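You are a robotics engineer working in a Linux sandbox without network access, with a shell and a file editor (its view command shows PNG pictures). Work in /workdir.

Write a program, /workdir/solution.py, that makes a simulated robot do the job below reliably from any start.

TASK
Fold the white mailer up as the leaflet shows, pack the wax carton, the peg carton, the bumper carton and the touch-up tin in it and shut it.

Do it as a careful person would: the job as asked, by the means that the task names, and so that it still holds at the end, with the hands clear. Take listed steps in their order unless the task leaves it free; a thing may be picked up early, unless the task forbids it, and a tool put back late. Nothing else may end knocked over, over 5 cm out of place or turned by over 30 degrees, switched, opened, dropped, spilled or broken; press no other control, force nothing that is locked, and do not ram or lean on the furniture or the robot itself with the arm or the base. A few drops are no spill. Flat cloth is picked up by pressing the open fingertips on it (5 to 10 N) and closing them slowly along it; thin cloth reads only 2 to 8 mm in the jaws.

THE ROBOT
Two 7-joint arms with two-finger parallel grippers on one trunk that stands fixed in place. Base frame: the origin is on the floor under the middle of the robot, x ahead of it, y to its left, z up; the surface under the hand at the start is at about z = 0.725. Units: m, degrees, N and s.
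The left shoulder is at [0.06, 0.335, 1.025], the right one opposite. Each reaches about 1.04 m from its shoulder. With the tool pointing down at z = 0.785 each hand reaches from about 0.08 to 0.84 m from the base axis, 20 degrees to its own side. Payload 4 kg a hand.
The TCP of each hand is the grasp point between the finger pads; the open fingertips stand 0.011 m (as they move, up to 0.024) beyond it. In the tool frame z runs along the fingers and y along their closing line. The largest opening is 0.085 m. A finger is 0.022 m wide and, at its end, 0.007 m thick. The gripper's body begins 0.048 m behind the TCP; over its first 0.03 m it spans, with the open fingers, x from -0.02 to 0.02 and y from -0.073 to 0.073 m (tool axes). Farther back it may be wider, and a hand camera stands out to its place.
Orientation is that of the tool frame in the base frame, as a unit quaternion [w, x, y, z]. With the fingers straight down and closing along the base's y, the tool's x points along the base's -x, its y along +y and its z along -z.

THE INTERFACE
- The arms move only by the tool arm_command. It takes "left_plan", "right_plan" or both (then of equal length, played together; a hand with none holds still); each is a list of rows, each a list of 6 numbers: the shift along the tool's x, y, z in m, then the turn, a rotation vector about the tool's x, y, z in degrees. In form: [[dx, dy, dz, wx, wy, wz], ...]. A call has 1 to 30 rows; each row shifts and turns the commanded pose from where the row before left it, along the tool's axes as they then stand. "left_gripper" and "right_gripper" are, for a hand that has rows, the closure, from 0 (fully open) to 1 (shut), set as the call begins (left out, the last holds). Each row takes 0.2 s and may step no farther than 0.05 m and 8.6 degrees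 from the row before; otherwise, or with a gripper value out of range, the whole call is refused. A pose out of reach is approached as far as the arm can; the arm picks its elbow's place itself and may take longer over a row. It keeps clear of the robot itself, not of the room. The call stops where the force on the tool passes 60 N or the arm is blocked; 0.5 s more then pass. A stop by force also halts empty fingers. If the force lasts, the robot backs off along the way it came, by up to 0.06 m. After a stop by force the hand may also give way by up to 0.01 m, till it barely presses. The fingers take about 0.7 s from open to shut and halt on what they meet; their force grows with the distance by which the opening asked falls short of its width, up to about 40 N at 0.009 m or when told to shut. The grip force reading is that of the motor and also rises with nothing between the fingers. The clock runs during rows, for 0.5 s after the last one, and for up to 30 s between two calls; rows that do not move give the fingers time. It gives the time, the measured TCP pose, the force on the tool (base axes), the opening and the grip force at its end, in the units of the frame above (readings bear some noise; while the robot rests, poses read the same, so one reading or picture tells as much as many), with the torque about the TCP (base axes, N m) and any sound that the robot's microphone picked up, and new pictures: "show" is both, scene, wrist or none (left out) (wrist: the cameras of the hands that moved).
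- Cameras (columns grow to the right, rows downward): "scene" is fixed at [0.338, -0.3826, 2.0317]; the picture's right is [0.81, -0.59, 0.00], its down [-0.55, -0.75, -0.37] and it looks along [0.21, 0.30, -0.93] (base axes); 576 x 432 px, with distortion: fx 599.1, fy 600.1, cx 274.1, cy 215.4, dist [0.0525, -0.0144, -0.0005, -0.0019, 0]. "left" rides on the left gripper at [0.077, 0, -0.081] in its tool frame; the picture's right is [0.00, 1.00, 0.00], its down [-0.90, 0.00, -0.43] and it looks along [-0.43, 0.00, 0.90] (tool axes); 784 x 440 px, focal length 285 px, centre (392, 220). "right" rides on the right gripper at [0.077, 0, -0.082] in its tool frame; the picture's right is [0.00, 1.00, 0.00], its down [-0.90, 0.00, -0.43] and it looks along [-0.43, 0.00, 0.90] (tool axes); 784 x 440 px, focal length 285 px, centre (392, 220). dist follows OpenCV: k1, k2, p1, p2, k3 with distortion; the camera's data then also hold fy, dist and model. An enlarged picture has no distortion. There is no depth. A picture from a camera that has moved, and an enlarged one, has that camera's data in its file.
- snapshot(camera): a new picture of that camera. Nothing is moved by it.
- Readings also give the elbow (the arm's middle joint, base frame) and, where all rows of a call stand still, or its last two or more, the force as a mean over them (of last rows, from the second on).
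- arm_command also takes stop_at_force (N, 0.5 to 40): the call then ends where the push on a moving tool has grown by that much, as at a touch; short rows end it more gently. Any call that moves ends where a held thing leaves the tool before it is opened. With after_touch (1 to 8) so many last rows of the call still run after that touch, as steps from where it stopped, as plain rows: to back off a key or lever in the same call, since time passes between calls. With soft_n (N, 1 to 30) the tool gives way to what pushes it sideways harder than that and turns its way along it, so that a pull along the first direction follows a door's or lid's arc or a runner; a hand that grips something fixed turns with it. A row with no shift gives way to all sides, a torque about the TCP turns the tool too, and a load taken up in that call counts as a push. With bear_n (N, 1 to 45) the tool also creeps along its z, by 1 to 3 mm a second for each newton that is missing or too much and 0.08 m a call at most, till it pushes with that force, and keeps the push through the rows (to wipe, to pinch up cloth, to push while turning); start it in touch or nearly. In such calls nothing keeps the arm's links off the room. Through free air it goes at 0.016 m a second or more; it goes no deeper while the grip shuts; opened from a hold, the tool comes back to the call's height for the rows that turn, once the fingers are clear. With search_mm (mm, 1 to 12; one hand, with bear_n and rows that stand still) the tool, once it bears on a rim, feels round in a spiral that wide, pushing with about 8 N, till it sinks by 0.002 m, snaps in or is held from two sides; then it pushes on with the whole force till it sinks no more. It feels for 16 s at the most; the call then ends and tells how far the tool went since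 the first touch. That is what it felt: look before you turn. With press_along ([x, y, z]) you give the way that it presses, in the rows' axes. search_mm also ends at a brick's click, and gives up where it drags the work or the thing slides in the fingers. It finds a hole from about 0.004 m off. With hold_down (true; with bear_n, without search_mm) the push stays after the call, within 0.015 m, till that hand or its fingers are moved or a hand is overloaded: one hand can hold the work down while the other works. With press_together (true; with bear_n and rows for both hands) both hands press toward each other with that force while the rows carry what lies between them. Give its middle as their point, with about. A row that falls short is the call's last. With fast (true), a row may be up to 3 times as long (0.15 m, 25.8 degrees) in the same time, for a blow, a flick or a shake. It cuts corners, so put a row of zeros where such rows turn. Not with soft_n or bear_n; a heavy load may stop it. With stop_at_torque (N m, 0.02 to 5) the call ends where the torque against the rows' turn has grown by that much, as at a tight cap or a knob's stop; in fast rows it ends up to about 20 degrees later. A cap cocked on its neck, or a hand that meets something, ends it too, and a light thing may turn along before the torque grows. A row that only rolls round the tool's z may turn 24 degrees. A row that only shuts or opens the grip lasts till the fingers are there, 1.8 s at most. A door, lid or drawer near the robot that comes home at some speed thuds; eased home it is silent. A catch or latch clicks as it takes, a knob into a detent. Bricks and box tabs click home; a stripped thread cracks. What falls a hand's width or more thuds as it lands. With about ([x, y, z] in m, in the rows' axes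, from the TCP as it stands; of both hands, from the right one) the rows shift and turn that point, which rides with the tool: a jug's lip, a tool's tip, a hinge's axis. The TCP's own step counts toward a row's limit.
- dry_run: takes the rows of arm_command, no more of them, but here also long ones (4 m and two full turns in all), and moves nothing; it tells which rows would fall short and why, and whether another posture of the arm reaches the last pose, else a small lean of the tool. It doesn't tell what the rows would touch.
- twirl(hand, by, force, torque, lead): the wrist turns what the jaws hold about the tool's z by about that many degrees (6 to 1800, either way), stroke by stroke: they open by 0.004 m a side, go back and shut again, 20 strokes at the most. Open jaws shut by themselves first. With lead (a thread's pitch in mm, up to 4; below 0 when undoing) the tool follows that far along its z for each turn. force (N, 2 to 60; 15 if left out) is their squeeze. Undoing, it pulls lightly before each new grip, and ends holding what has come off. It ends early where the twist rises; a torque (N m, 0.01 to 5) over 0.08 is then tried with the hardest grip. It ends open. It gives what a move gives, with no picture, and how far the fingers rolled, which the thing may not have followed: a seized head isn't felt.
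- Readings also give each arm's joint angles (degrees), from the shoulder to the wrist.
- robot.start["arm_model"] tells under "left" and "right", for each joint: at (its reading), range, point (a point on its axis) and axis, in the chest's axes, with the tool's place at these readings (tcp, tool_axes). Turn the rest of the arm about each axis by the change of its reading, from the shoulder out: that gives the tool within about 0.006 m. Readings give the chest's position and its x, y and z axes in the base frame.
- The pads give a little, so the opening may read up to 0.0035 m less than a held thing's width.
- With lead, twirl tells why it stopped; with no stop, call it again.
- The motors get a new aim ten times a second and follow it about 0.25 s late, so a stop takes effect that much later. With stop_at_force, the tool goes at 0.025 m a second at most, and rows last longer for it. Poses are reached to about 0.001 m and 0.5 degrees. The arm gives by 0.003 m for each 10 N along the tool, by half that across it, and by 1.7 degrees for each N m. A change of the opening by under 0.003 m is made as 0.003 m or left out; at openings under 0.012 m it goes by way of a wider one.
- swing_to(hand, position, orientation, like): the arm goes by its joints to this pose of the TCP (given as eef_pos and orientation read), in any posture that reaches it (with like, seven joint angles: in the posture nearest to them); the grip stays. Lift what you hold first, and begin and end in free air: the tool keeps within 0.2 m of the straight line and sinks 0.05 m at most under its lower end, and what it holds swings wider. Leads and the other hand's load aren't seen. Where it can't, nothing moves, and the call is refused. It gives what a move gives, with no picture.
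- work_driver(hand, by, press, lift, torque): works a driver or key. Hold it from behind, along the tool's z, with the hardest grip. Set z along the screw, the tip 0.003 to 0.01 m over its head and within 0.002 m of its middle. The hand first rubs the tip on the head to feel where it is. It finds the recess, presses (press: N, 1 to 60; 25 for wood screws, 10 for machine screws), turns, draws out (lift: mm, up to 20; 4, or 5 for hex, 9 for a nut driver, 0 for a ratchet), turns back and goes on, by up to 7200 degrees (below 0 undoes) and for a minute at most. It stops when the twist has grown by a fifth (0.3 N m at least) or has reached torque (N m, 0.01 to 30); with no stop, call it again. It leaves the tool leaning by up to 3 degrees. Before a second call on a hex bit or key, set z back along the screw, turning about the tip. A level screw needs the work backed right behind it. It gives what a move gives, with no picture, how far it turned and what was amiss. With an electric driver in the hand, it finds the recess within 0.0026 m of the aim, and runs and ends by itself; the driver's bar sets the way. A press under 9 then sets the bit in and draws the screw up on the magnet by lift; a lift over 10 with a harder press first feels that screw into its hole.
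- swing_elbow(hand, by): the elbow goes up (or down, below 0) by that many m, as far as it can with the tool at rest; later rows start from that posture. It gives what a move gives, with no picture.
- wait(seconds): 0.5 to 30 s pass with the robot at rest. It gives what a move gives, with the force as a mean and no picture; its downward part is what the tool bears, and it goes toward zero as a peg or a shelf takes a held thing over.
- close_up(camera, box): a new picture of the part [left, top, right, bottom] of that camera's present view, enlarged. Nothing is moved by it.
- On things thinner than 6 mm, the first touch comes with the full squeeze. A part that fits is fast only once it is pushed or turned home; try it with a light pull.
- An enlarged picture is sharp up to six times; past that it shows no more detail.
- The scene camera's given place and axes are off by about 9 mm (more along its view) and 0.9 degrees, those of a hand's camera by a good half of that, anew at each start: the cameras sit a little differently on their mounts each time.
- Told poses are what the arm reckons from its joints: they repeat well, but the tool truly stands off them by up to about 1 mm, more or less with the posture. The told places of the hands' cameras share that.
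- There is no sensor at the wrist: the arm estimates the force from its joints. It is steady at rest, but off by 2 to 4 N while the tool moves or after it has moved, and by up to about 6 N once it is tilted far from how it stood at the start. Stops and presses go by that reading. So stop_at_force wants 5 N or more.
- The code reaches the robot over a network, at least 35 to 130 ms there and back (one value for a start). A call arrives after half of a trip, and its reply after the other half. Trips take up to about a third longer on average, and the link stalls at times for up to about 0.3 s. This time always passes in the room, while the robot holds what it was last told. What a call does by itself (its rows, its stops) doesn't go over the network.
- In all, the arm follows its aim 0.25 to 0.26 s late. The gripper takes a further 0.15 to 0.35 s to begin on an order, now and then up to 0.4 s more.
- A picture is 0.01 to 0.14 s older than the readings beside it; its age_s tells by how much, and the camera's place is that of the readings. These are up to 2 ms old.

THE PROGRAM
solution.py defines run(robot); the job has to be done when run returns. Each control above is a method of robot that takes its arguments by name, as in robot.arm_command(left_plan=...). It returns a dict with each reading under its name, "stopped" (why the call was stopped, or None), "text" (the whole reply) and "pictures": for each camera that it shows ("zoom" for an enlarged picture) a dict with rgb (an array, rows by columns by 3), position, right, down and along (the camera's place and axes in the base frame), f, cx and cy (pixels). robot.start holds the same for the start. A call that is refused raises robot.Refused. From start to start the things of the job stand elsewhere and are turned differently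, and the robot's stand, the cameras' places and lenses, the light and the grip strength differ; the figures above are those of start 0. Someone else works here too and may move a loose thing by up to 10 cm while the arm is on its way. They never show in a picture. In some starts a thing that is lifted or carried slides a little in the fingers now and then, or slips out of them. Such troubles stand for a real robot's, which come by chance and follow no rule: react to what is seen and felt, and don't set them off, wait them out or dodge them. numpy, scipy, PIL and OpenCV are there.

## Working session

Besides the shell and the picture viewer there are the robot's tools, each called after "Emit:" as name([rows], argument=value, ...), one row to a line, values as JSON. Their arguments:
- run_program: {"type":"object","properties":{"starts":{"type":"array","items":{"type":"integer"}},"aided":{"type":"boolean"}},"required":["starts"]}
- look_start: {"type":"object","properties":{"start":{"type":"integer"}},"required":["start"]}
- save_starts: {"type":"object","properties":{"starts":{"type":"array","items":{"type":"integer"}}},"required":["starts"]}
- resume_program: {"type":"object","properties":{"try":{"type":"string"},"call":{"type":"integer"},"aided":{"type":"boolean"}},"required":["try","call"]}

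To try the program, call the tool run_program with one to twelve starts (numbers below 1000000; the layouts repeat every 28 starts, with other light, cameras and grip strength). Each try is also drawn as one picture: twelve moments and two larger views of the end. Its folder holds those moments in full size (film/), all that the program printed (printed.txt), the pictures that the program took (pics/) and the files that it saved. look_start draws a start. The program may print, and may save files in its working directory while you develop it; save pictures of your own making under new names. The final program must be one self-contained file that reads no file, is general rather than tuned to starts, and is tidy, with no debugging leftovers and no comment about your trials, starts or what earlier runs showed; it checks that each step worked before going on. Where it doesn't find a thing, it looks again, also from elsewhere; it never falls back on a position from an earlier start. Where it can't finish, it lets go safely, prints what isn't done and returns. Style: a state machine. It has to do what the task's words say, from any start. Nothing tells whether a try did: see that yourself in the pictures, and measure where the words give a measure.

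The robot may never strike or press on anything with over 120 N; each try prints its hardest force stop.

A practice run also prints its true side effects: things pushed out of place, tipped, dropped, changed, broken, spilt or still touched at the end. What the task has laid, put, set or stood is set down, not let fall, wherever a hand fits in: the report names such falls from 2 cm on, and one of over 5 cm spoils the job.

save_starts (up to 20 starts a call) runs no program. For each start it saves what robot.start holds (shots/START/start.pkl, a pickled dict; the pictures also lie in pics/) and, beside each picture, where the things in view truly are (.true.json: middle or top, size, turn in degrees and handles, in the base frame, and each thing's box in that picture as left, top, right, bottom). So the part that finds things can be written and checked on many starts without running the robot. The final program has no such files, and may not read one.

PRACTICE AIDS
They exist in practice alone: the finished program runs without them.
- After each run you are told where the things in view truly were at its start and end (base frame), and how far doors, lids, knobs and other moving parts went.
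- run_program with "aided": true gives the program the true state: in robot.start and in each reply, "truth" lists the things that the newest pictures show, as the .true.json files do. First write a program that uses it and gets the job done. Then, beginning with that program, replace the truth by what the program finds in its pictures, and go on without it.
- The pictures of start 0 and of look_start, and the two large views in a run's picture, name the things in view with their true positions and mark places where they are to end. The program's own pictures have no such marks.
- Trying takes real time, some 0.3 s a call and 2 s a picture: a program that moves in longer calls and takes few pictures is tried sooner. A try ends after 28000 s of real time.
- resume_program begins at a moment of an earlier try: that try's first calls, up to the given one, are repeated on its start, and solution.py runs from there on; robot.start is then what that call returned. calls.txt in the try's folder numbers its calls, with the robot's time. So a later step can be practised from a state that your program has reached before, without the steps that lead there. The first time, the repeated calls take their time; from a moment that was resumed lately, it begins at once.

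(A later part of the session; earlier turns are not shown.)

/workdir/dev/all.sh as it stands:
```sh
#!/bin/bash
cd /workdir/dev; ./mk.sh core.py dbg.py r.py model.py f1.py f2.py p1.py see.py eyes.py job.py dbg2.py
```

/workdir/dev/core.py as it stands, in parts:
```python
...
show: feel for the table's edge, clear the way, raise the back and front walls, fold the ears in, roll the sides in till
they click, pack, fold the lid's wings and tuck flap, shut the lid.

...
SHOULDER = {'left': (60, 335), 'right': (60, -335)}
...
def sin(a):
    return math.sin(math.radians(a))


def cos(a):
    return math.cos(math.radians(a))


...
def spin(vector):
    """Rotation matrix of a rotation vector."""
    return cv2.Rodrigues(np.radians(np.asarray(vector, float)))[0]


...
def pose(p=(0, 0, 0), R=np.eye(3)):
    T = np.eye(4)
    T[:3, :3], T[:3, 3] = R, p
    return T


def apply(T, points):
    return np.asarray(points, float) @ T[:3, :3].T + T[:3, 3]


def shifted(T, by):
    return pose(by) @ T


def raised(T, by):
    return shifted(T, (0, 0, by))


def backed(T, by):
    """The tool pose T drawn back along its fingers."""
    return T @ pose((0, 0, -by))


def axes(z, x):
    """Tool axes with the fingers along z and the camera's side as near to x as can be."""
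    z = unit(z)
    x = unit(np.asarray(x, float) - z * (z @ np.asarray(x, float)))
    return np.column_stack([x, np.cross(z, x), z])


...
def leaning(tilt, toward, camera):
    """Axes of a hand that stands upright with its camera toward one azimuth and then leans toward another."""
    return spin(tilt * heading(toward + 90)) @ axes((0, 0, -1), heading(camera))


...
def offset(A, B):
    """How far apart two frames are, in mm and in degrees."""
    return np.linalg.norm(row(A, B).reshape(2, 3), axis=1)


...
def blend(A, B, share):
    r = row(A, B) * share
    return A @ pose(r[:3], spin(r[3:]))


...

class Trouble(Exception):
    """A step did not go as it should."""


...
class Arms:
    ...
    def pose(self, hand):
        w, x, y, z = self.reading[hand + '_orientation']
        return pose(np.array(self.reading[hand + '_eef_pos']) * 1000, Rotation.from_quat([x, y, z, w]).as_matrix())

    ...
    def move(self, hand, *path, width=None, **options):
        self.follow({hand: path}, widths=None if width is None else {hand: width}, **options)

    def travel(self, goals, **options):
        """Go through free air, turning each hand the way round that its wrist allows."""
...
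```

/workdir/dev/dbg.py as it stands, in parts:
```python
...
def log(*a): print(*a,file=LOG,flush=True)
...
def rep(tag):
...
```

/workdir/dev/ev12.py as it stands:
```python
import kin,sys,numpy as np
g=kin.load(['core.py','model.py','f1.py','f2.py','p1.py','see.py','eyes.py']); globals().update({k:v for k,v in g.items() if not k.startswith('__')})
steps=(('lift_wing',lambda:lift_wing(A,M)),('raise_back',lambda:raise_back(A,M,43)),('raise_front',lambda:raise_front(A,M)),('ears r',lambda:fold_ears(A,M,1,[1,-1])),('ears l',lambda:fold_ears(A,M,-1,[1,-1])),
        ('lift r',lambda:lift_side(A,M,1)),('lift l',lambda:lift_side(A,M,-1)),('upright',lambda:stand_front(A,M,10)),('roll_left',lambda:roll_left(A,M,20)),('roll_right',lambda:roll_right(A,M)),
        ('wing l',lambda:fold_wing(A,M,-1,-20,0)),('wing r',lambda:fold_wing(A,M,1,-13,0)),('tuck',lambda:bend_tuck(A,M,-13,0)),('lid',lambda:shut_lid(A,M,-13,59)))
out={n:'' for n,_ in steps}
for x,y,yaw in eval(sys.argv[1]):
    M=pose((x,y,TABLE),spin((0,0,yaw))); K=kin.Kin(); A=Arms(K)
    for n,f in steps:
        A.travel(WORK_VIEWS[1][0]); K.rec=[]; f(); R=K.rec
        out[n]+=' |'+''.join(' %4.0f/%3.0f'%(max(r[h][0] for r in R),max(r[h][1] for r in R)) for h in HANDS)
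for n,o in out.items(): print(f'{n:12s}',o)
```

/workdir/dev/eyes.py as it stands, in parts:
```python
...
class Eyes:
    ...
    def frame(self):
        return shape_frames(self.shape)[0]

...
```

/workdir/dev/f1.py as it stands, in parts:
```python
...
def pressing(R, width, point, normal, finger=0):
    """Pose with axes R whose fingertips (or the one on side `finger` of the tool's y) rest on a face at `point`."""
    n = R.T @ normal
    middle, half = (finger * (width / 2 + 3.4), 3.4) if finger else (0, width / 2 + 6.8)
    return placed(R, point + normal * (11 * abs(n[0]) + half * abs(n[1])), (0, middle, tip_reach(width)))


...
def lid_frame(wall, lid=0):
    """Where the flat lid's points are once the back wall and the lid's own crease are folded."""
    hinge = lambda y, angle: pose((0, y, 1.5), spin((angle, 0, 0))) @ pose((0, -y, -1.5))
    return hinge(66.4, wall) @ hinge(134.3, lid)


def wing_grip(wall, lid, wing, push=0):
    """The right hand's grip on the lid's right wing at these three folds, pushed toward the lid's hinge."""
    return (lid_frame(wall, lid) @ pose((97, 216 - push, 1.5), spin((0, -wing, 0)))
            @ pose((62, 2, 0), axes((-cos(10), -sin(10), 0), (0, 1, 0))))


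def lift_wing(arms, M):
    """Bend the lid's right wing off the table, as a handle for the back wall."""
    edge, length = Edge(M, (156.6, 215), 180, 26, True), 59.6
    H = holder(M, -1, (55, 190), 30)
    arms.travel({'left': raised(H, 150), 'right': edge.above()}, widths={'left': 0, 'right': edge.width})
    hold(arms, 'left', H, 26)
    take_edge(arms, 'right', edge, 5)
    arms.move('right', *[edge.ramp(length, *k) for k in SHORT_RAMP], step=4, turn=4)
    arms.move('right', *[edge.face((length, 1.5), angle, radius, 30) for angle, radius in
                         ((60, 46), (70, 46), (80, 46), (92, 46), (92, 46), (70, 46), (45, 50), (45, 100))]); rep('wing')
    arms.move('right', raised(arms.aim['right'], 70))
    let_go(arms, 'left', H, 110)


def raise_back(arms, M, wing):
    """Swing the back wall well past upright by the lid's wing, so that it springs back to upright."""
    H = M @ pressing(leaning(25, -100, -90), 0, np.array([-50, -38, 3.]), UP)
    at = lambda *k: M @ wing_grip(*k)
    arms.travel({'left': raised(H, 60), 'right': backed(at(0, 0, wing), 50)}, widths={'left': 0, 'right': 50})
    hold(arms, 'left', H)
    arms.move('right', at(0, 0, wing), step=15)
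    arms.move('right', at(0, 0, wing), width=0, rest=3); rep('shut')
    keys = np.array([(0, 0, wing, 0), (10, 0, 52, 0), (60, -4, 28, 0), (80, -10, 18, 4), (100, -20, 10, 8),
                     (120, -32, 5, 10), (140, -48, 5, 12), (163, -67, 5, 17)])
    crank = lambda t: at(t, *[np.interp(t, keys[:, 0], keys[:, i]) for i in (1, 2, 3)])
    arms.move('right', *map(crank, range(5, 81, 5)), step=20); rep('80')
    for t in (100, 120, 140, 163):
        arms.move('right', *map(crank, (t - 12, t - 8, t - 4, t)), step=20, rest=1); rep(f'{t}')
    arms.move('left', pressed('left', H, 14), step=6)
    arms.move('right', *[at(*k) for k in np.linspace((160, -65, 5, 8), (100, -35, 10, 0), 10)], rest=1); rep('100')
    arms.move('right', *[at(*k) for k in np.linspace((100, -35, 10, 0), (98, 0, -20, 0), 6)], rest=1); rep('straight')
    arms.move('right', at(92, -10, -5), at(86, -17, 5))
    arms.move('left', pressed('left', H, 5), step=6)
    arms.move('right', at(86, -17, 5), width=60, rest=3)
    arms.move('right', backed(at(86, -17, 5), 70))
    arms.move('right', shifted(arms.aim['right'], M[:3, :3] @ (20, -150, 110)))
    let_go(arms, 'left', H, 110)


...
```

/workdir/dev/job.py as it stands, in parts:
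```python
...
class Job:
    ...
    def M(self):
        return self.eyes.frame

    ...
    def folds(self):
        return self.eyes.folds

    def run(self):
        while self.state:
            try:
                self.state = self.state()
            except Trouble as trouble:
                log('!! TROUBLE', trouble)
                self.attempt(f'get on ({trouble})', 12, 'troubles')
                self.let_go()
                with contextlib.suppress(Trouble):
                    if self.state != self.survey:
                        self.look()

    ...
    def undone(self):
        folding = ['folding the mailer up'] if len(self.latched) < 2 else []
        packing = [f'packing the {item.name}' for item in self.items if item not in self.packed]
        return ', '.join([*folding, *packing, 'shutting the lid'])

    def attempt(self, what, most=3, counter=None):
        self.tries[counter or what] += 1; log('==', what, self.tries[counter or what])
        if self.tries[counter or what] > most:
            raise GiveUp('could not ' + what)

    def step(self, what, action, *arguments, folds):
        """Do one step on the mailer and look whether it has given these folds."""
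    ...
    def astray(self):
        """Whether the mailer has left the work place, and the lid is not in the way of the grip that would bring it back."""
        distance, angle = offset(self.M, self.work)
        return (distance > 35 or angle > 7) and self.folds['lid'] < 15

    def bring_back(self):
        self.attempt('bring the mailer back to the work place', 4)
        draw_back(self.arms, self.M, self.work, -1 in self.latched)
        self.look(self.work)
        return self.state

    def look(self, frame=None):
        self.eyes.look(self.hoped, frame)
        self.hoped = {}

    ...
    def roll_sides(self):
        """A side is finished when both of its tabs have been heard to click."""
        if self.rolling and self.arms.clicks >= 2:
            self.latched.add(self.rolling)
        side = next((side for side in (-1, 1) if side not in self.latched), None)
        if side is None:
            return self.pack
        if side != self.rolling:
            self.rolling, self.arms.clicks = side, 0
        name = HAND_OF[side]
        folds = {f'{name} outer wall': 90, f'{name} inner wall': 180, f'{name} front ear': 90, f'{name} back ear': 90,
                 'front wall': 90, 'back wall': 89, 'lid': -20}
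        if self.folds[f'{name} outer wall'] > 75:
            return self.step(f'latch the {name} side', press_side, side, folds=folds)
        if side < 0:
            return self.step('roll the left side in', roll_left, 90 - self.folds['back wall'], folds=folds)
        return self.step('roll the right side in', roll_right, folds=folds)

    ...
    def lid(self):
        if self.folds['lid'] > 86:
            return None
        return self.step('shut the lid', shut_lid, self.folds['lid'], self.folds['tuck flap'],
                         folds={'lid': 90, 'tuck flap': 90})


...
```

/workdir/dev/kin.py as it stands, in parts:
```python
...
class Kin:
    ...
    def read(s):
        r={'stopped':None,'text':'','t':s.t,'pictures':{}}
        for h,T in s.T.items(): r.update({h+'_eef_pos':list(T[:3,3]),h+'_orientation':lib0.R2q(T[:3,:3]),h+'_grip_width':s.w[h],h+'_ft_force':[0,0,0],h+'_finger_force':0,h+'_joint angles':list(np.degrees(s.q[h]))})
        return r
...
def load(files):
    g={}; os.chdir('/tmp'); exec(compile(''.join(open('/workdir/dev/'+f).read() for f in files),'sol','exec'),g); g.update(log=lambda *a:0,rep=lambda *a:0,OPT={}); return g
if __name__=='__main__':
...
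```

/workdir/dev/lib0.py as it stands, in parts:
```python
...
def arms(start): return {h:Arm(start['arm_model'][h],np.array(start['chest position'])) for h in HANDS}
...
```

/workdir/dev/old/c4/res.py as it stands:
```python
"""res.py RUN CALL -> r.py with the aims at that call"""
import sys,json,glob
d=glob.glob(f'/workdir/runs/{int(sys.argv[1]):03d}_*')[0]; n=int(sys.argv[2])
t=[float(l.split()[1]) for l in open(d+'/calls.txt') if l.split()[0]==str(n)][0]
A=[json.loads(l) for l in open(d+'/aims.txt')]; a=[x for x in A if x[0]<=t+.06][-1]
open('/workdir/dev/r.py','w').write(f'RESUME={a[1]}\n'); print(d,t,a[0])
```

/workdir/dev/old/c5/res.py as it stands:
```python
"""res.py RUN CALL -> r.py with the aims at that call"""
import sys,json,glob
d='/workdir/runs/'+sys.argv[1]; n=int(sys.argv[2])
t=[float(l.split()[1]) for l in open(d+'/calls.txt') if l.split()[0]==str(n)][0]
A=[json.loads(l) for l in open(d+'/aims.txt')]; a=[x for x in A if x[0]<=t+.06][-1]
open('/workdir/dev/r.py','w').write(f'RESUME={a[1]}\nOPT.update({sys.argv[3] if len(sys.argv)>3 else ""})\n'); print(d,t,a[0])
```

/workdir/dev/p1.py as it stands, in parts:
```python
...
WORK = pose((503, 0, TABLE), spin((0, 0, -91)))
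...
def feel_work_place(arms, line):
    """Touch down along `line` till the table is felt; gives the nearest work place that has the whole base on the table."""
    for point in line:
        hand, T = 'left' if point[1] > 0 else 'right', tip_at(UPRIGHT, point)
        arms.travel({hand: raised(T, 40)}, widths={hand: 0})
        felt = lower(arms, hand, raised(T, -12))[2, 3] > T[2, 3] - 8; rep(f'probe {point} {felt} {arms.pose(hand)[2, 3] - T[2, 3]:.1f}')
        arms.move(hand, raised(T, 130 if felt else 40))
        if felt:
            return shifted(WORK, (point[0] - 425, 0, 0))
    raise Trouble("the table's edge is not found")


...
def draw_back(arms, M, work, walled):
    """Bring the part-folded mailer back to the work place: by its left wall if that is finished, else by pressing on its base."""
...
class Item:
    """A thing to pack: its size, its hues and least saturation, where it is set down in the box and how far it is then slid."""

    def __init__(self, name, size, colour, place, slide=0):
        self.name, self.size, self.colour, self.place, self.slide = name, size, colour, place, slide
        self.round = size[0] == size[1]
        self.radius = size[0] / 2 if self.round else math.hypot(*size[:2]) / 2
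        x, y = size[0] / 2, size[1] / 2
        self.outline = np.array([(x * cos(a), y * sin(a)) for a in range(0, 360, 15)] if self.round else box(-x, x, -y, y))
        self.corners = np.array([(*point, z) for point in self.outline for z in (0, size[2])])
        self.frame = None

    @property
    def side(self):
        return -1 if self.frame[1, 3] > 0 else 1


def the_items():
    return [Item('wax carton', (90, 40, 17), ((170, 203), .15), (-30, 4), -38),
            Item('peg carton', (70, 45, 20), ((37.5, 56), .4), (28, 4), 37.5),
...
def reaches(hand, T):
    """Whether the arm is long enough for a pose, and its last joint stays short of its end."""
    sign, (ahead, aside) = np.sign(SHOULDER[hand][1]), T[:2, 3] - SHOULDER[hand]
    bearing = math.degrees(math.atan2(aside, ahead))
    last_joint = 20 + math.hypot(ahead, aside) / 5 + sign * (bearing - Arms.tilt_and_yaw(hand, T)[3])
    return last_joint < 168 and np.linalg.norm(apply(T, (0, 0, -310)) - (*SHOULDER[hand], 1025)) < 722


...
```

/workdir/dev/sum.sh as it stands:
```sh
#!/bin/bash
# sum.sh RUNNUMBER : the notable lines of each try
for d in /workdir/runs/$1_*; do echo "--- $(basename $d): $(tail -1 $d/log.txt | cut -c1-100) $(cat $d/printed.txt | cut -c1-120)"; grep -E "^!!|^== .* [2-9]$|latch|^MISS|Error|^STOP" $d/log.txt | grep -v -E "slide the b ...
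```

```bash
cd /workdir/dev; python3 - <<'E'
import re
def sub(f,a,b):
    s=open(f).read(); assert s.count(a)==1,(f,a,s.count(a)); open(f,'w').write(s.replace(a,b))
sub('f1.py','''def wing_grip(wall, lid, wing, push=0):
    """The right hand's grip on the lid's right wing at these three folds, pushed toward the lid's hinge."""
    return (lid_frame(wall, lid) @ pose((97, 216 - push, 1.5), spin((0, -wing, 0)))
            @ pose((62, 2, 0), axes((-cos(10), -sin(10), 0), (0, 1, 0))))
''','''def wing_grip(skew, wall, lid, wing, push=0):
    """The right hand's grip on the lid's right wing at these three folds, pushed toward the lid's hinge."""
    return (lid_frame(wall, lid) @ pose((97, 216 - push, 1.5), spin((0, -wing, 0)))
            @ pose((62, 2, 0), axes((-cos(skew), -sin(skew), 0), (0, 1, 0))))
''')
sub('f1.py','''    at = lambda *k: M @ wing_grip(*k)
''','''    skew = next((skew for skew in (10, 8, 6, 4, 2) if stretch('right', backed(M @ wing_grip(skew, 0, 0, wing), 50)) < 725), 0)
    at = lambda *k: M @ wing_grip(skew, *k); log('skew', skew)
''')
sub('core.py','''class Trouble(Exception):''','''def stretch(hand, T):
    """How far the wrist is from the shoulder; the straight arm spans 735."""
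    return np.linalg.norm(apply(T, (0, 0, -310)) - (*SHOULDER[hand], 1025))


class Trouble(Exception):''')
sub('p1.py',"np.linalg.norm(apply(T, (0, 0, -310)) - (*SHOULDER[hand], 1025)) < 722","stretch(hand, T) < 722")
sub('p1.py','''    """Touch down along `line` till the table is felt; gives the nearest work place that has the whole base on the table."""
''','''    """Touch down along `line` till the table is felt; gives the nearest work place that has the whole base on the table.
    The farther that is, the more it is turned to keep the lid's right wing in reach."""
''')
sub('p1.py',"            return shifted(WORK, (point[0] - 425, 0, 0))","            return shifted(WORK, (point[0] - 425, 0, 0)) @ pose(R=spin((0, 0, (425 - point[0]) / 10)))")
sub('job.py','''        """Whether the mailer has left the work place, and the lid is not in the way of the grip that would bring it back."""
        distance, angle = offset(self.M, self.work)
        return (distance > 35 or angle > 7) and self.folds['lid'] < 15
''','''        """Whether the mailer has left the work place, and the lid is not in the way of the grip that would bring it back."""
        distance, angle = offset(self.M, self.work)
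        lid_too_far = len(self.latched) == 2 and self.M[0, 3] > WORK[0, 3] + 22
        return (distance > 35 or angle > 7 or lid_too_far) and self.folds['lid'] < 15
''')
sub('job.py','''        if side is None:
            return self.pack
''','''        if side is None:
            # The formed box may overhang the table's edge a little.
            self.work = blend(WORK, self.work, .4)
            return self.pack
''')
E
sed -i "s/log=lambda \*a:0,/log=lambda *a:0,/" kin.py; python3 ev12.py "[(503,0,-91),(511,0,-89),(533,0,-94),(541,0,-92),(541,0,-96),(548,0,-95.5)]"; cat ev11.py | head -30
```

```text
lift_wing     |  664/ 67  703/ 81 |  663/ 66  718/ 85 |  705/ 78  721/ 85 |  705/ 78  736/ 95 |  721/ 85  721/ 85 |  726/ 87  730/ 89
raise_back    |  475/ 55  720/ 90 |  475/ 55  717/ 96 |  476/ 55  718/ 90 |  476/ 55  714/ 97 |  476/ 55  724/ 90 |  476/ 55  722/ 89
raise_front   |  479/ 57  475/ 56 |  479/ 57  483/ 56 |  479/ 57  489/ 55 |  481/ 57  502/ 56 |  479/ 57  490/ 55 |  481/ 57  498/ 55
ears r        |  476/ 56  595/ 60 |  476/ 56  618/ 64 |  518/ 56  602/ 59 |  513/ 56  625/ 63 |  537/ 56  595/ 57 |  541/ 56  605/ 59
ears l        |  610/ 63  471/ 55 |  603/ 61  479/ 55 |  661/ 72  472/ 55 |  654/ 70  490/ 55 |  683/ 77  472/ 55 |  687/ 78  475/ 55
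lift r        |  529/ 56  494/ 61 |  533/ 56  511/ 64 |  558/ 56  510/ 59 |  562/ 56  527/ 62 |  567/ 57  509/ 57 |  573/ 57  518/ 58
lift l        |  493/ 63  526/ 56 |  484/ 61  535/ 56 |  546/ 69  548/ 56 |  537/ 67  557/ 56 |  569/ 73  552/ 56 |  572/ 73  559/ 56
upright       |  483/ 58  567/ 71 |  483/ 58  578/ 72 |  483/ 58  588/ 73 |  483/ 58  599/ 75 |  483/ 58  591/ 73 |  483/ 58  598/ 74
roll_left     |  523/ 63  609/ 76 |  528/ 62  621/ 78 |  553/ 70  629/ 78 |  558/ 68  641/ 80 |  572/ 73  632/ 79 |  574/ 73  639/ 80
roll_right    |  483/ 58  521/ 61 |  483/ 58  530/ 64 |  483/ 58  543/ 59 |  483/ 58  553/ 62 |  483/ 58  548/ 57 |  483/ 58  555/ 58
wing l        |  562/ 64  700/ 96 |  556/ 62  714/101 |  613/ 71  716/100 |  607/ 69  730/108 |  635/ 75  716/100 |  638/ 76  724/103
wing r        |  694/ 95  548/ 61 |  694/ 95  570/ 65 |  729/109  555/ 60 |  730/109  578/ 64 |  742/116  548/ 58 |  747/116  559/ 60
tuck          |  679/ 90  451/ 50 |  679/ 89  451/ 50 |  714/100  454/ 51 |  715/ 99  455/ 51 |  727/106  455/ 51 |  731/109  456/ 51
lid           |  687/ 97  476/ 56 |  691/ 97  476/ 56 |  711/104  476/ 56 |  716/105  479/ 56 |  718/107  476/ 56 |  723/109  476/ 56
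"""the planning for every layout, from the true places: probe line, parking, press points"""
import sys,json,importlib.util,numpy as np
sp=importlib.util.spec_from_file_location('s','/workdir/solution.py'); S=importlib.util.module_from_spec(sp); sp.loader.exec_module(S)
for n in range(28):
    T={}
    for c in ('left','right','scene'):
        d=json.load(open(f'/workdir/shots/{n}/pics/000_{c}.true.json')); d=d if isinstance(d,list) else d.get('things',d); T.update({t['name']:t for t in d})
    F=lambda t:S.pose((t['centre'][0]*1e3,t['centre'][1]*1e3,725),S.spin((0,0,t['yaw'])))
    items=[i for i in S.the_items() if i.name in T]
    for i in items: i.frame=F(T[i.name])
    M0=F(T['white mailer']); line=S.bare_line(M0,items); o=[]
    for dx in ((0,15) if n!=27 else (30,45,60)):
        work=S.shifted(S.WORK,(dx,0,0)); M=M0; k=0
        for i in items: i.frame=F(T[i.name])
        try:
            for _ in range(8):
                i=next((i for i in sorted(items,key=lambda i:-abs(i.frame[1,3])) if S.in_the_way(i.frame[:3,3],i.radius,M,work) or not S.easy(i)),None)
                if i is None: break
                i.frame=S.pose(S.parking_place(i,items,M,work)); k+=1
            way,turn=S.blank_way(M,work); m=max(1,int(np.ceil(abs(turn)/48))); L=int(np.ceil((len(way)-1)/m))
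            sp_=[]
            for j in range(m):
                w=way[j*L:j*L+L+1]; P=[(*p,3) for p in S.PRESS_POINTS if all(work[0,3]-38<S.apply(G,(*p,3))[0]<740 for G in w)]
                ys=S.apply(w[len(w)//2],P)[:,1]; sp_.append(int(np.ptp(ys)))
            o.append(f'+{dx}: parks {k} span {sp_}')
        except Exception as e: o.append(f'+{dx}: {e}')
    print(n,len(items),len(line),int(line[0][1]),*o)
```

```bash
cd /workdir/dev; sed -i "s/arms.travel({'left': raised(H, 150), 'right': edge.above()}, widths/arms.travel({'left': raised(H, 110), 'right': edge.above(70)}, widths/" f1.py; python3 ev12.py "[(503,0,-91),(511,0,-89),(533,0,-94),(541,0,-92),(541,0,-96),(548,0,-95.5)]" | head -2; ./all.sh; sed -i 's/work=S.shifted(S.WORK,(dx,0,0));/work=S.shifted(S.WORK,(dx,0,0))@S.pose(R=S.spin((0,0,-dx\/10)));/' ev11.py; cd /tmp && python3 /workdir/dev/ev11.py | tail -4
```

```text
lift_wing     |  656/ 63  703/ 78 |  655/ 62  718/ 84 |  698/ 73  721/ 84 |  697/ 73  736/ 95 |  714/ 79  721/ 84 |  719/ 81  730/ 89
raise_back    |  475/ 55  720/ 90 |  475/ 55  717/ 96 |  476/ 55  718/ 90 |  476/ 55  714/ 97 |  476/ 55  724/ 90 |  476/ 55  722/ 89
built
24 4 6 -220 +0: parks 2 span [429] +15: parks 2 span [429]
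25 4 6 -260 +0: parks 3 span [429] +15: parks 3 span [429]
26 4 6 -260 +0: parks 2 span [427] +15: parks 2 span [428]
27 4 6 -220 +30: parks 2 span [381] +45: parks 2 span [363] +60: parks 2 span [363]
```

Emit:
run_program(starts=[111,27], aided=true)

```text
start 111: the program ran to its end; ended at 1030 s after 545 calls; force stops 0; side effects: none; picture: runs/067_start111/film.png
truly, at the start (base frame, m): white mailer middle [0.582, 0.065, 0.726], turned -116.0 degrees; wax carton middle [0.761, 0.398, 0.733], turned -145.0 degrees; white mailer inside top [0.586, 0.063, 0.728], turned -116.0 degrees; peg carton middle [0.632, 0.474, 0.735], turned 55.0 degrees; bumper carton middle [0.892, -0.173, 0.734], turned 82.0 degrees; touch-up tin middle [0.645, -0.238, 0.737], turned 155.0 degrees; white mailer left front ear middle [0.552, 0.229, 0.726], turned to -0.0 degrees (shut 90.0, open 0.0); white mailer left outer wall middle [0.644, 0.193, 0.726], turned to 0.0 degrees (shut 90.0, open 0.0); white mailer left wall top middle [0.66, 0.227, 0.726], turned to 0.0 degrees (shut 90.0, open 0.0); white mailer front wall middle [0.492, 0.108, 0.726], turned to 0.0 degrees (shut 90.0, open 0.0); white mailer left inner wall middle [0.676, 0.26, 0.726], turned to 0.0 degrees (shut 90.0, open 0.0); white mailer right inner wall middle [0.488, -0.13, 0.726], turned to 0.0 degrees (shut 90.0, open 0.0); white mailer right wall top middle [0.504, -0.097, 0.726], turned to 0.0 degrees (shut 90.0, open 0.0); white mailer right outer wall middle [0.52, -0.064, 0.726], turned to 0.0 degrees (shut 90.0, open 0.0); white mailer right back ear middle [0.613, -0.1, 0.726], turned to 0.0 degrees (shut 90.0, open 0.0); white mailer left back ear middle [0.73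, 0.143, 0.726], turned to 0.0 degrees (shut 90.0, open 0.0)
truly, at the end (base frame, m): white mailer middle [0.518, 0.002, 0.726], turned -93.0 degrees; white mailer right wall top middle [0.512, -0.103, 0.794], turned to 91.3 degrees (shut 90.0, open 0.0); white mailer left wall top middle [0.524, 0.107, 0.795], turned to 88.5 degrees (shut 90.0, open 0.0); white mailer lid middle [0.518, 0.002, 0.792], turned to 90.9 degrees (shut 90.0, open 0.0); white mailer right lid wing middle [0.513, -0.095, 0.767], turned to 90.2 degrees (shut 90.0, open 0.0); white mailer left lid wing middle [0.523, 0.099, 0.767], turned to 90.4 degrees (shut 90.0, open 0.0); white mailer right outer wall middle [0.512, -0.106, 0.761], turned to 89.6 degrees (shut 90.0, open 0.0); white mailer right inner wall middle [0.513, -0.099, 0.761], turned to 88.1 degrees (shut 90.0, open 0.0); white mailer left inner wall middle [0.524, 0.103, 0.761], turned to 90.9 degrees (shut 90.0, open 0.0); white mailer left outer wall middle [0.524, 0.11, 0.761], turned to 89.6 degrees (shut 90.0, open 0.0); white mailer front wall middle [0.451, 0.006, 0.76], turned to 89.2 degrees (shut 90.0, open 0.0); white mailer tuck flap middle [0.454, 0.005, 0.759], turned to 88.7 degrees (shut 90.0, open 0.0); white mailer back wall middle [0.584, -0.002, 0.761], turned to 91.1 degrees (shut 90.0, open 0.0)
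truly, parts that move: white mailer left front ear turns from 90 (shut) to 0 (open) degrees: -0 at the start, -76.5 to 157.9 on the way, 89.6 at the end; white mailer left outer wall turns from 90 (shut) to 0 (open) degrees: 0 at the start, -0.5 to 90.4 on the way, 89.6 at the end; white mailer left wall top turns from 90 (shut) to 0 (open) degrees: 0 at the start, -0.1 to 94.1 on the way, 88.5 at the end; white mailer front wall turns from 90 (shut) to 0 (open) degrees: 0 at the start, 0 to 160.9 on the way, 89.2 at the end; white mailer left inner wall turns from 90 (shut) to 0 (open) degrees: 0 at the start, 0 to 112.9 on the way, 90.9 at the end; white mailer right inner wall turns from 90 (shut) to 0 (open) degrees: 0 at the start, 0 to 109 on the way, 88.1 at the end; white mailer right wall top turns from 90 (shut) to 0 (open) degrees: 0 at the start, -0.1 to 98.7 on the way, 91.3 at the end; white mailer right outer wall turns from 90 (shut) to 0 (open) degrees: 0 at the start, -0.2 to 90.4 on the way, 89.6 at the end

start 27: the program ran to its end; ended at 995 s after 528 calls; force stops 0; side effects: none; picture: runs/067_start27/film.png
truly, at the start (base frame, m): white mailer middle [0.582, 0.065, 0.726], turned -116.0 degrees; wax carton middle [0.761, 0.398, 0.733], turned -145.0 degrees; white mailer inside top [0.586, 0.063, 0.728], turned -116.0 degrees; peg carton middle [0.632, 0.474, 0.735], turned 55.0 degrees; bumper carton middle [0.892, -0.173, 0.734], turned 82.0 degrees; touch-up tin middle [0.645, -0.238, 0.737], turned 155.0 degrees; white mailer right inner wall middle [0.488, -0.13, 0.726], turned to 0.0 degrees (shut 90.0, open 0.0); white mailer right wall top middle [0.504, -0.097, 0.726], turned to 0.0 degrees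 (shut 90.0, open 0.0); white mailer right outer wall middle [0.52, -0.064, 0.726], turned to 0.0 degrees (shut 90.0, open 0.0); white mailer right back ear middle [0.613, -0.1, 0.726], turned to 0.0 degrees (shut 90.0, open 0.0); white mailer left front ear middle [0.552, 0.229, 0.726], turned to -0.0 degrees (shut 90.0, open 0.0); white mailer right front ear middle [0.434, -0.014, 0.726], turned to -0.0 degrees (shut 90.0, open 0.0); white mailer front wall middle [0.492, 0.108, 0.726], turned to 0.0 degrees (shut 90.0, open 0.0); white mailer right lid wing middle [0.71, -0.133, 0.726], turned to 0.0 degrees (shut 90.0, open 0.0); white mailer left outer wall middle [0.644, 0.193, 0.726], turned to 0.0 degrees (shut 90.0, open 0.0); white mailer left wall top middle [0.66, 0.227, 0.726], turned to 0.0 degrees (shut 90.0, open 0.0)
truly, at the end (base frame, m): white mailer right wall top middle [0.515, -0.103, 0.794], turned to 92.1 degrees (shut 90.0, open 0.0); white mailer left wall top middle [0.524, 0.107, 0.795], turned to 88.6 degrees (shut 90.0, open 0.0); white mailer lid middle [0.52, 0.002, 0.792], turned to 90.9 degrees (shut 90.0, open 0.0); white mailer right lid wing middle [0.515, -0.095, 0.767], turned to 90.2 degrees (shut 90.0, open 0.0); white mailer left lid wing middle [0.524, 0.099, 0.767], turned to 90.2 degrees (shut 90.0, open 0.0); white mailer right outer wall middle [0.514, -0.107, 0.761], turned to 89.6 degrees (shut 90.0, open 0.0); white mailer right inner wall middle [0.515, -0.1, 0.761], turned to 87.3 degrees (shut 90.0, open 0.0); white mailer left inner wall middle [0.524, 0.103, 0.761], turned to 90.8 degrees (shut 90.0, open 0.0); white mailer left outer wall middle [0.525, 0.11, 0.761], turned to 89.6 degrees (shut 90.0, open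 0.0); white mailer front wall middle [0.453, 0.005, 0.76], turned to 89.2 degrees (shut 90.0, open 0.0); white mailer tuck flap middle [0.456, 0.005, 0.759], turned to 88.7 degrees (shut 90.0, open 0.0); white mailer back wall middle [0.585, -0.001, 0.761], turned to 91.1 degrees (shut 90.0, open 0.0)
truly, parts that move: white mailer right inner wall turns from 90 (shut) to 0 (open) degrees: 0 at the start, 0 to 107 on the way, 87.3 at the end; white mailer right wall top turns from 90 (shut) to 0 (open) degrees: 0 at the start, -0.1 to 98.6 on the way, 92.1 at the end; white mailer right outer wall turns from 90 (shut) to 0 (open) degrees: 0 at the start, -0.3 to 90.4 on the way, 89.6 at the end; white mailer right back ear turns from 90 (shut) to 0 (open) degrees: 0 at the start, -77.8 to 156.9 on the way, 89.6 at the end; white mailer left front ear turns from 90 (shut) to 0 (open) degrees: -0 at the start, -76.6 to 156.4 on the way, 89.6 at the end; white mailer right front ear turns from 90 (shut) to 0 (open) degrees: -0 at the start, -76.6 to 158.2 on the way, 89.6 at the end; white mailer front wall turns from 90 (shut) to 0 (open) degrees: 0 at the start, 0 to 160.9 on the way, 89.2 at the end; white mailer right lid wing turns from 90 (shut) to 0 (open) degrees: 0 at the start, -20 to 172 on the way, 90.2 at the end
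```

```bash
cd /workdir/dev; ./sum.sh 067 20; for s in 111 27; do grep -E "^==|LOOK|skew|probe" ../runs/067_start$s/log.txt | cut -c1-150 | sed -E 's/\| true.*//' | paste - - | cut -c1-190; done
```

```text
--- 067_start111: END 1 troubles, state None 
STOP stopped in row 10 (right hand): the force on the tool changed by as much as was 
!! TROUBLE the touch-up tin has been moved
== set aside the touch-up tin 2
MISS right [2.6 0.3]
MISS left [3.  0.2]
MISS left [2.4 0.7]
MISS left [2.5 0.6]
MISS left [2.6 0.5]
MISS left [2.8 0.5]
MISS left [3.1 0.7]
MISS left [3.  0.7]
MISS left [2.2 0.8]
MISS left [2.5 0.8]
MISS left [2.3 0.7]
== bring the mailer back to the work place 2
MISS left [2.7 0.9]
MISS left [2.7 0.8]
--- 067_start27: END 0 troubles, state None 
STOP stopped in row 11 (right hand): the force on the tool changed by as much as was 
MISS right [2.9 0.5]
MISS right [2.2 0.5]
MISS right [2.4 0.8]
MISS right [2.5 0.6]
MISS right [2.7 0.9]
MISS right [3.  0.6]
MISS right [2.9 0.5]
MISS right [2.6 0.4]
MISS right [3.5 0.7]
MISS right [3.4 0.9]
MISS right [2.7 0.9]
MISS right [4.  1.1]
MISS right [2.9 0.8]
== bring the mailer back to the work place 2
MISS right [3.1 0.7]
MISS left [2.3 0.5]
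== find the mailer and the four things 1	== find the table's edge 1
  37 probe [ 425. -220.  725.] False -11.8 | r:w0.0/17 	  42 probe [ 440. -220.  725.] False -11.9 | r:w0.0/17 
  47 probe [ 455. -220.  725.] True -0.1 | r:w0.0/18 	== set aside the touch-up tin 1
== get on (the touch-up tin has been moved) 1	66 LOOK 581.3 65.3 -115.9 q0.93/1 
== set aside the touch-up tin 2	== set aside the bumper carton 1
== slide the blank to the work place 1	131 LOOK 541.1 12.4 -97.8 q0.95/2 
== slide the blank to the work place 2	159 LOOK 534.5 2.4 -94.6 q0.96/1 
== lift the lid's wing 1	190 LOOK 534.7 2.1 -94.4 q0.96/1 RLW=44 
== raise the back wall 1	skew 8
240 LOOK 534.3 2.5 -94.6 q0.90/1 BW=82 L=-17 LBE=-33 RBE=-32 RLW=8 	== raise the front wall 1
286 LOOK 535.8 2.2 -96.5 q0.79/1 FW=87 LFE=-38 LIW=-3 RFE=-38 	== fold the right ears in 1
327 LOOK 535.5 2.3 -96.4 q0.83/1 FW=81 RFE=83 RBE=82 	== fold the left ears in 1
370 LOOK 535.4 2.5 -96.5 q0.84/1 BW=70 LFE=83 LBE=82 	== lift the right side 1
404 LOOK 534.9 2.9 -96.5 q0.84/1 ROW=40 	== lift the left side 1
438 LOOK 534.7 2.4 -96.4 q0.83/1 LOW=44 RIW=3 	== stand the front wall upright 1
460 LOOK 536.5 3.2 -96.2 q0.80/1 FW=88 	== roll the left side in 1
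533 LOOK 536.7 2.6 -96.6 q0.80/1 BW=91 LFE=90 LBE=90 LOW=90 LIW=180 	== roll the right side in 1
606 LOOK 537.7 1.4 -96.8 q0.83/1 RFE=90 RBE=90 ROW=90 RIW=180 	== bring the mailer back to the work place 1
628 LOOK 517.6 -1.1 -92.4 q0.74/1 	== pack the wax carton 1
668 LOOK 517.8 2.3 -92.5 q0.77/1 LFE=72 LBE=71 	== pack the peg carton 1
708 LOOK 517.4 0.1 -92.5 q0.80/1 LFE=83 LBE=89 	== pack the bumper carton 1
742 LOOK 517.6 -0.0 -92.5 q0.78/1 L=-20 	== pack the touch-up tin 1
775 LOOK 517.7 -0.1 -92.4 q0.77/1 	== fold the left lid wing 1
830 LOOK 522.0 -2.0 -92.0 q0.75/2 L=-13 LLW=90 	== fold the right lid wing 1
892 LOOK 527.4 0.8 -92.8 q0.74/2 RLW=91 	== bring the mailer back to the work place 2
920 LOOK 515.2 -0.9 -93.2 q0.80/1 	== fold the tuck flap 1
966 LOOK 518.1 1.8 -93.5 q0.71/2 TF=58 LFE=74 	== shut the lid 1
1030 LOOK 517.2 1.8 -93.3 q0.83/1 L=90 TF=90 	
== find the mailer and the four things 1	== find the table's edge 1
  36 probe [ 425. -220.  725.] False -12.3 | r:w0.0/26 	  41 probe [ 440. -220.  725.] False -11.5 | r:w0.0/26 
  46 probe [ 455. -220.  725.] True 0.2 | r:w0.0/26 	== set aside the touch-up tin 1
== set aside the bumper carton 1	== slide the blank to the work place 1
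109 LOOK 541.1 12.2 -97.9 q0.96/2 	== slide the blank to the work place 2
134 LOOK 535.0 2.2 -94.7 q0.96/1 	== lift the lid's wing 1
165 LOOK 534.8 2.3 -94.6 q0.96/1 RLW=43 	== raise the back wall 1
skew 8	213 LOOK 534.6 2.5 -94.4 q0.95/1 BW=82 L=-18 LBE=-38 RBE=-38 RLW=7 
== raise the front wall 1	258 LOOK 536.6 2.6 -95.9 q0.84/1 FW=86 LFE=-37 RFE=-38 
== fold the right ears in 1	299 LOOK 536.2 2.6 -95.9 q0.88/1 FW=81 RFE=83 RBE=83 
== fold the left ears in 1	342 LOOK 536.0 2.7 -96.0 q0.88/1 BW=73 TF=7 LFE=83 LBE=83 
== lift the right side 1	374 LOOK 535.3 3.4 -96.0 q0.88/1 TF=3 ROW=40 
== lift the left side 1	408 LOOK 535.2 3.1 -96.0 q0.89/1 LOW=40 
== stand the front wall upright 1	431 LOOK 535.8 2.4 -95.8 q0.80/1 FW=87 
== roll the left side in 1	501 LOOK 537.7 2.2 -96.2 q0.81/1 BW=91 LFE=90 LBE=90 LOW=89 LIW=180 ROW=36 
== roll the right side in 1	569 LOOK 540.2 1.0 -96.0 q0.85/1 FW=91 RFE=90 RBE=90 ROW=90 RIW=180 
== bring the mailer back to the work place 1	591 LOOK 515.0 -0.1 -92.5 q0.81/1 
== pack the wax carton 1	629 LOOK 515.5 2.9 -92.7 q0.80/1 LFE=72 LBE=71 
== pack the peg carton 1	668 LOOK 515.4 0.8 -92.7 q0.84/1 LFE=84 LBE=83 
== pack the bumper carton 1	703 LOOK 515.4 0.7 -92.6 q0.83/1 
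== pack the touch-up tin 1	740 LOOK 515.2 0.7 -92.6 q0.81/1 
== fold the left lid wing 1	796 LOOK 521.2 -0.5 -92.4 q0.79/2 L=-13 LLW=89 
== fold the right lid wing 1	857 LOOK 525.3 1.0 -92.9 q0.73/2 RLW=90 
== bring the mailer back to the work place 2	884 LOOK 515.3 -0.1 -92.6 q0.83/1 
== fold the tuck flap 1	932 LOOK 520.0 1.3 -93.0 q0.80/2 TF=59 LBE=74 
== shut the lid 1	994 LOOK 520.0 1.6 -92.9 q0.81/1 L=90 TF=90 
```

View /workdir/runs/067_start111/film.png

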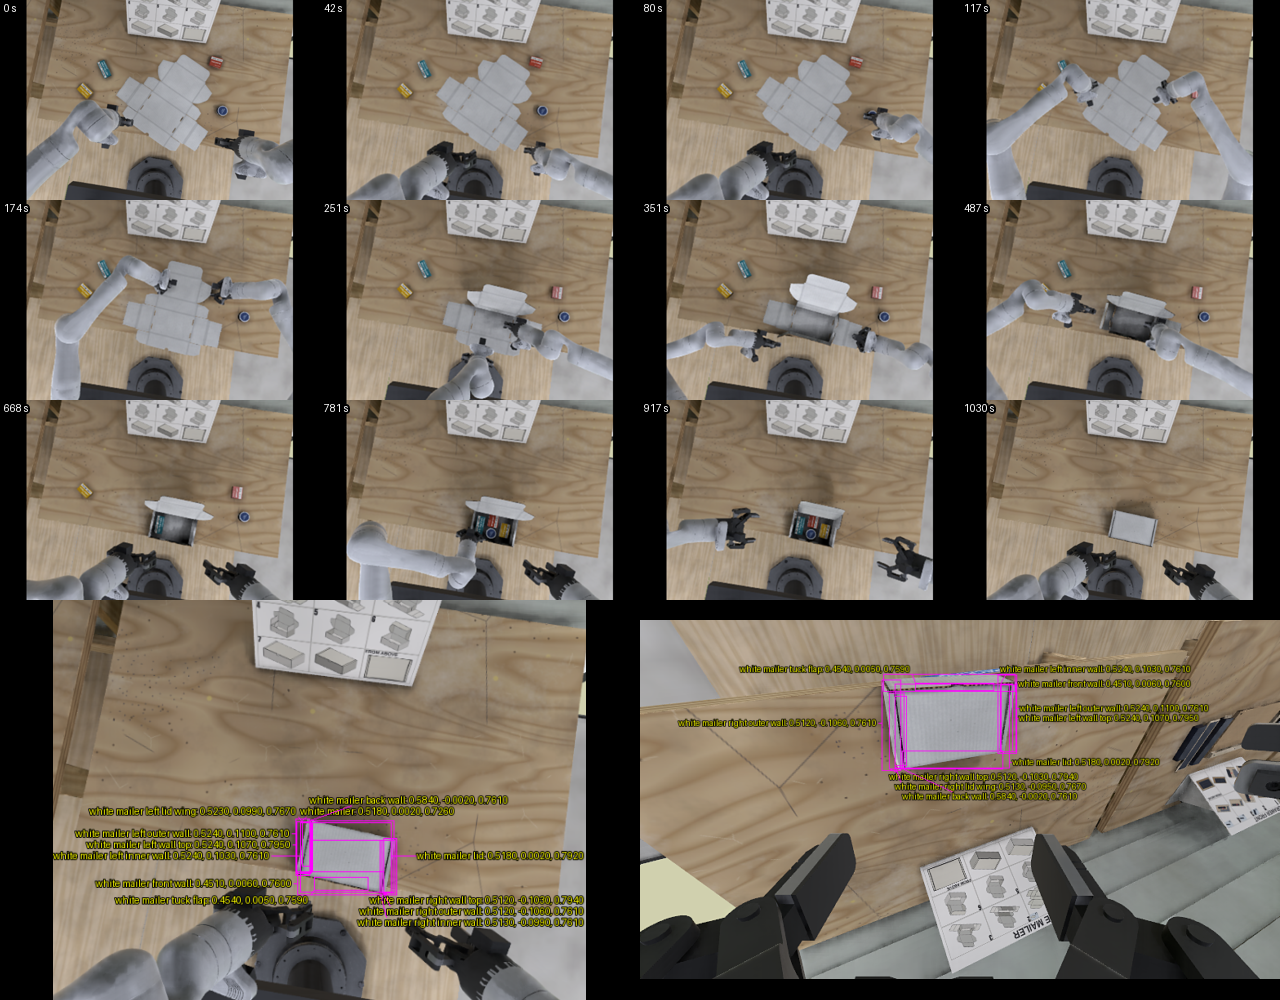

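```bash
cd /workdir/dev; mkdir -p old/c9; cp core.py model.py f1.py f2.py p1.py see.py eyes.py job.py old/c9/; python3 - <<'E'
def sub(f,a,b):
    s=open(f).read(); assert s.count(a)==1,(f,a,s.count(a)); open(f,'w').write(s.replace(a,b))
sub('job.py','''            # The formed box may overhang the table's edge a little.
            self.work = blend(WORK, self.work, .4)
''','')
sub('job.py','''    def run(self):
''','''    @property
    def home(self):
        """Where the mailer belongs.  The formed box may overhang the table's edge a little, for its lid to be in reach."""
        return blend(WORK, self.work, .4) if len(self.latched) == 2 else self.work

    def run(self):
''')
sub('job.py','''        distance, angle = offset(self.M, self.work)
        lid_too_far''','''        distance, angle = offset(self.M, self.home)
        lid_too_far''')
sub('job.py','''        draw_back(self.arms, self.M, self.work, -1 in self.latched)
        self.look(self.work)
''','''        draw_back(self.arms, self.M, self.home, -1 in self.latched)
        self.look(self.home)
''')
sub('job.py','''        return ', '.join([*folding, *packing, 'shutting the lid'])
''','''        last = 'shutting the lid' if self.folds['lid'] <= 86 else "moving the box clear of the table's edge"
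        return ', '.join([*folding, *packing, last])
''')
sub('job.py','''            return None
        return self.step('shut the lid', shut_lid, self.folds['lid'], self.folds['tuck flap'],
                         folds={'lid': 90, 'tuck flap': 90})
''','''            return self.clear_of_edge
        return self.step('shut the lid', shut_lid, self.folds['lid'], self.folds['tuck flap'],
                         folds={'lid': 90, 'tuck flap': 90})

    def clear_of_edge(self):
        overhang = self.work[0, 3] - self.M[0, 3]
        if overhang < 3:
            return None
        self.attempt("push the box away from the table's edge")
        self.look(push_away(self.arms, self.M, overhang + 12))
        return self.lid
''')
open('p1.py','a').write('''

def push_away(arms, M, distance):
    """Push the shut box back by its front wall, with the fingers spread; gives its new frame."""
    at = lambda y: M @ pressing(leaning(20, -90, -90), 70, np.array([0, y - 68, 22]), np.array([0, -1., 0]))
    arms.travel({'right': raised(at(-20), 110)}, widths={'right': 70})
    arms.move('right', at(-20), step=20)
    arms.move('right', at(distance), step=5, rest=1); rep('pushed')
    arms.move('right', at(distance - 20), raised(at(distance - 20), 110), step=20)
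    return M @ pose((0, distance, 0))
''')
sub('core.py',"they click, pack, fold the lid's wings and tuck flap, shut the lid.","they click, pack, fold the lid's wings and tuck flap, shut the lid.")
E
cat res.py; grep -n "latched=job" dbg2.py | head -2; tail -5 ../runs/067_start111/calls.txt | cut -c1-100
```

```text
"""res.py RUN TIME [options] -> r.py with the aims and the job's state at the look that ended at that time; prints the call to resume from"""
import sys,json,pickle,base64,zlib
d='/workdir/runs/'+sys.argv[1]; t=float(sys.argv[2])
f=open(d+'/states.pk','rb'); S=[]
while True:
    try: S.append(pickle.load(f))
    except EOFError: break
S=min(S,key=lambda s:abs(s['t']-t)); t=S['t']
C=[l.split() for l in open(d+'/calls.txt')]; C=[c for c in C if c[0].isdigit()]
i=next(i for i,c in enumerate(C) if float(c[1])>=t-.06)
while i+1<len(C) and 'snapshot' in C[i+1][2]: i+=1
while 'snapshot' in C[i][2]: i-=1
A=[json.loads(l) for l in open(d+'/aims.txt')]; a=[x for x in A if x[0]<=t+.06][-1]
open('/workdir/dev/r.py','w').write(f'RESUME={a[1]}\nOPT.update(saved={base64.b64encode(zlib.compress(pickle.dumps(S)))!r},{sys.argv[3] if len(sys.argv)>3 else ""})\n'); print(d,'t',t,'state',S['state'],'call',C[i][:3])
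27:                             clear=[np.packbits(np.broadcast_to(c,(440,784))>.5) for c in self.clear],latched=job.latched,done=job.done,rolling=job.rolling,clicks=A.clicks),STATES); STATES.flush()
541 1025.8 s snapshot
542 1025.9 s snapshot
543 1030.0 s arm_command
544 1030.1 s snapshot
545 1030.2 s snapshot
```

```bash
cd /workdir/dev; python3 res.py 067_start111 1030 "start='lid', first=lambda j:(setattr(j,'work',shifted(WORK,(30,0,0))@pose(R=spin((0,0,-3)))),j.packed.update(j.items))"; ./all.sh
```

```text
/workdir/runs/067_start111 t 1030.0 state lid call ['543', '1030.0', 's']
built
```

Emit:
resume_program(try="067_start111", call=543, aided=true)

```text
start 111: the program ran to its end; ended at 1047 s after 10 calls; force stops 0; side effects: none; picture: runs/068_start111/film.png
truly, at the start (base frame, m): white mailer middle [0.582, 0.065, 0.726], turned -116.0 degrees; wax carton middle [0.761, 0.398, 0.733], turned -145.0 degrees; white mailer inside top [0.586, 0.063, 0.728], turned -116.0 degrees; peg carton middle [0.632, 0.474, 0.735], turned 55.0 degrees; bumper carton middle [0.892, -0.173, 0.734], turned 82.0 degrees; touch-up tin middle [0.645, -0.238, 0.737], turned 155.0 degrees; white mailer left front ear middle [0.552, 0.229, 0.726], turned to -0.0 degrees (shut 90.0, open 0.0); white mailer left outer wall middle [0.644, 0.193, 0.726], turned to 0.0 degrees (shut 90.0, open 0.0); white mailer left wall top middle [0.66, 0.227, 0.726], turned to 0.0 degrees (shut 90.0, open 0.0); white mailer front wall middle [0.492, 0.108, 0.726], turned to 0.0 degrees (shut 90.0, open 0.0); white mailer left inner wall middle [0.676, 0.26, 0.726], turned to 0.0 degrees (shut 90.0, open 0.0); white mailer right inner wall middle [0.488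, -0.13, 0.726], turned to 0.0 degrees (shut 90.0, open 0.0); white mailer right wall top middle [0.504, -0.097, 0.726], turned to 0.0 degrees (shut 90.0, open 0.0); white mailer right outer wall middle [0.52, -0.064, 0.726], turned to 0.0 degrees (shut 90.0, open 0.0); white mailer right back ear middle [0.613, -0.1, 0.726], turned to 0.0 degrees (shut 90.0, open 0.0); white mailer left back ear middle [0.73, 0.143, 0.726], turned to 0.0 degrees (shut 90.0, open 0.0)
truly, at the end (base frame, m): white mailer middle [0.546, 0.0, 0.726], turned -93.0 degrees; white mailer right wall top middle [0.541, -0.105, 0.794], turned to 91.3 degrees (shut 90.0, open 0.0); white mailer left wall top middle [0.552, 0.105, 0.795], turned to 88.5 degrees (shut 90.0, open 0.0); white mailer lid middle [0.547, 0.0, 0.792], turned to 91.1 degrees (shut 90.0, open 0.0); white mailer right lid wing middle [0.541, -0.096, 0.767], turned to 90.2 degrees (shut 90.0, open 0.0); white mailer left lid wing middle [0.552, 0.097, 0.767], turned to 90.4 degrees (shut 90.0, open 0.0); white mailer right outer wall middle [0.54, -0.108, 0.761], turned to 89.6 degrees (shut 90.0, open 0.0); white mailer right inner wall middle [0.541, -0.101, 0.761], turned to 88.1 degrees (shut 90.0, open 0.0); white mailer left inner wall middle [0.551, 0.102, 0.761], turned to 90.9 degrees (shut 90.0, open 0.0); white mailer left outer wall middle [0.552, 0.109, 0.761], turned to 89.6 degrees (shut 90.0, open 0.0); white mailer front wall middle [0.479, 0.004, 0.76], turned to 89.5 degrees (shut 90.0, open 0.0); white mailer tuck flap middle [0.482, 0.004, 0.759], turned to 88.6 degrees (shut 90.0, open 0.0); white mailer back wall middle [0.612, -0.003, 0.761], turned to 90.9 degrees (shut 90.0, open 0.0)
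truly, parts that move: white mailer left front ear turns from 90 (shut) to 0 (open) degrees: -0 at the start, -76.5 to 157.9 on the way, 89.6 at the end; white mailer left outer wall turns from 90 (shut) to 0 (open) degrees: 0 at the start, -0.5 to 90.4 on the way, 89.6 at the end; white mailer left wall top turns from 90 (shut) to 0 (open) degrees: 0 at the start, -0.1 to 94.1 on the way, 88.5 at the end; white mailer front wall turns from 90 (shut) to 0 (open) degrees: 0 at the start, 0 to 160.9 on the way, 89.5 at the end; white mailer left inner wall turns from 90 (shut) to 0 (open) degrees: 0 at the start, 0 to 112.9 on the way, 90.9 at the end; white mailer right inner wall turns from 90 (shut) to 0 (open) degrees: 0 at the start, 0 to 109 on the way, 88.1 at the end; white mailer right wall top turns from 90 (shut) to 0 (open) degrees: 0 at the start, -0.1 to 98.7 on the way, 91.3 at the end; white mailer right outer wall turns from 90 (shut) to 0 (open) degrees: 0 at the start, -0.2 to 90.4 on the way, 89.6 at the end
```

```bash
cd /workdir/dev; echo > r.py; python3 final.py; mkdir -p old/c10; cp core.py model.py f1.py f2.py p1.py see.py eyes.py job.py old/c10/; cp ../solution.py old/c10/final_solution.py; python3 -m pyflakes ../solution.py 2>&1 | head; md5sum ../solution.py
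```

```text
1661 lines; long: []
python3.13: No module named pyflakes
7c9504eab9cfe36903da1b9f23250380  ../solution.py
```

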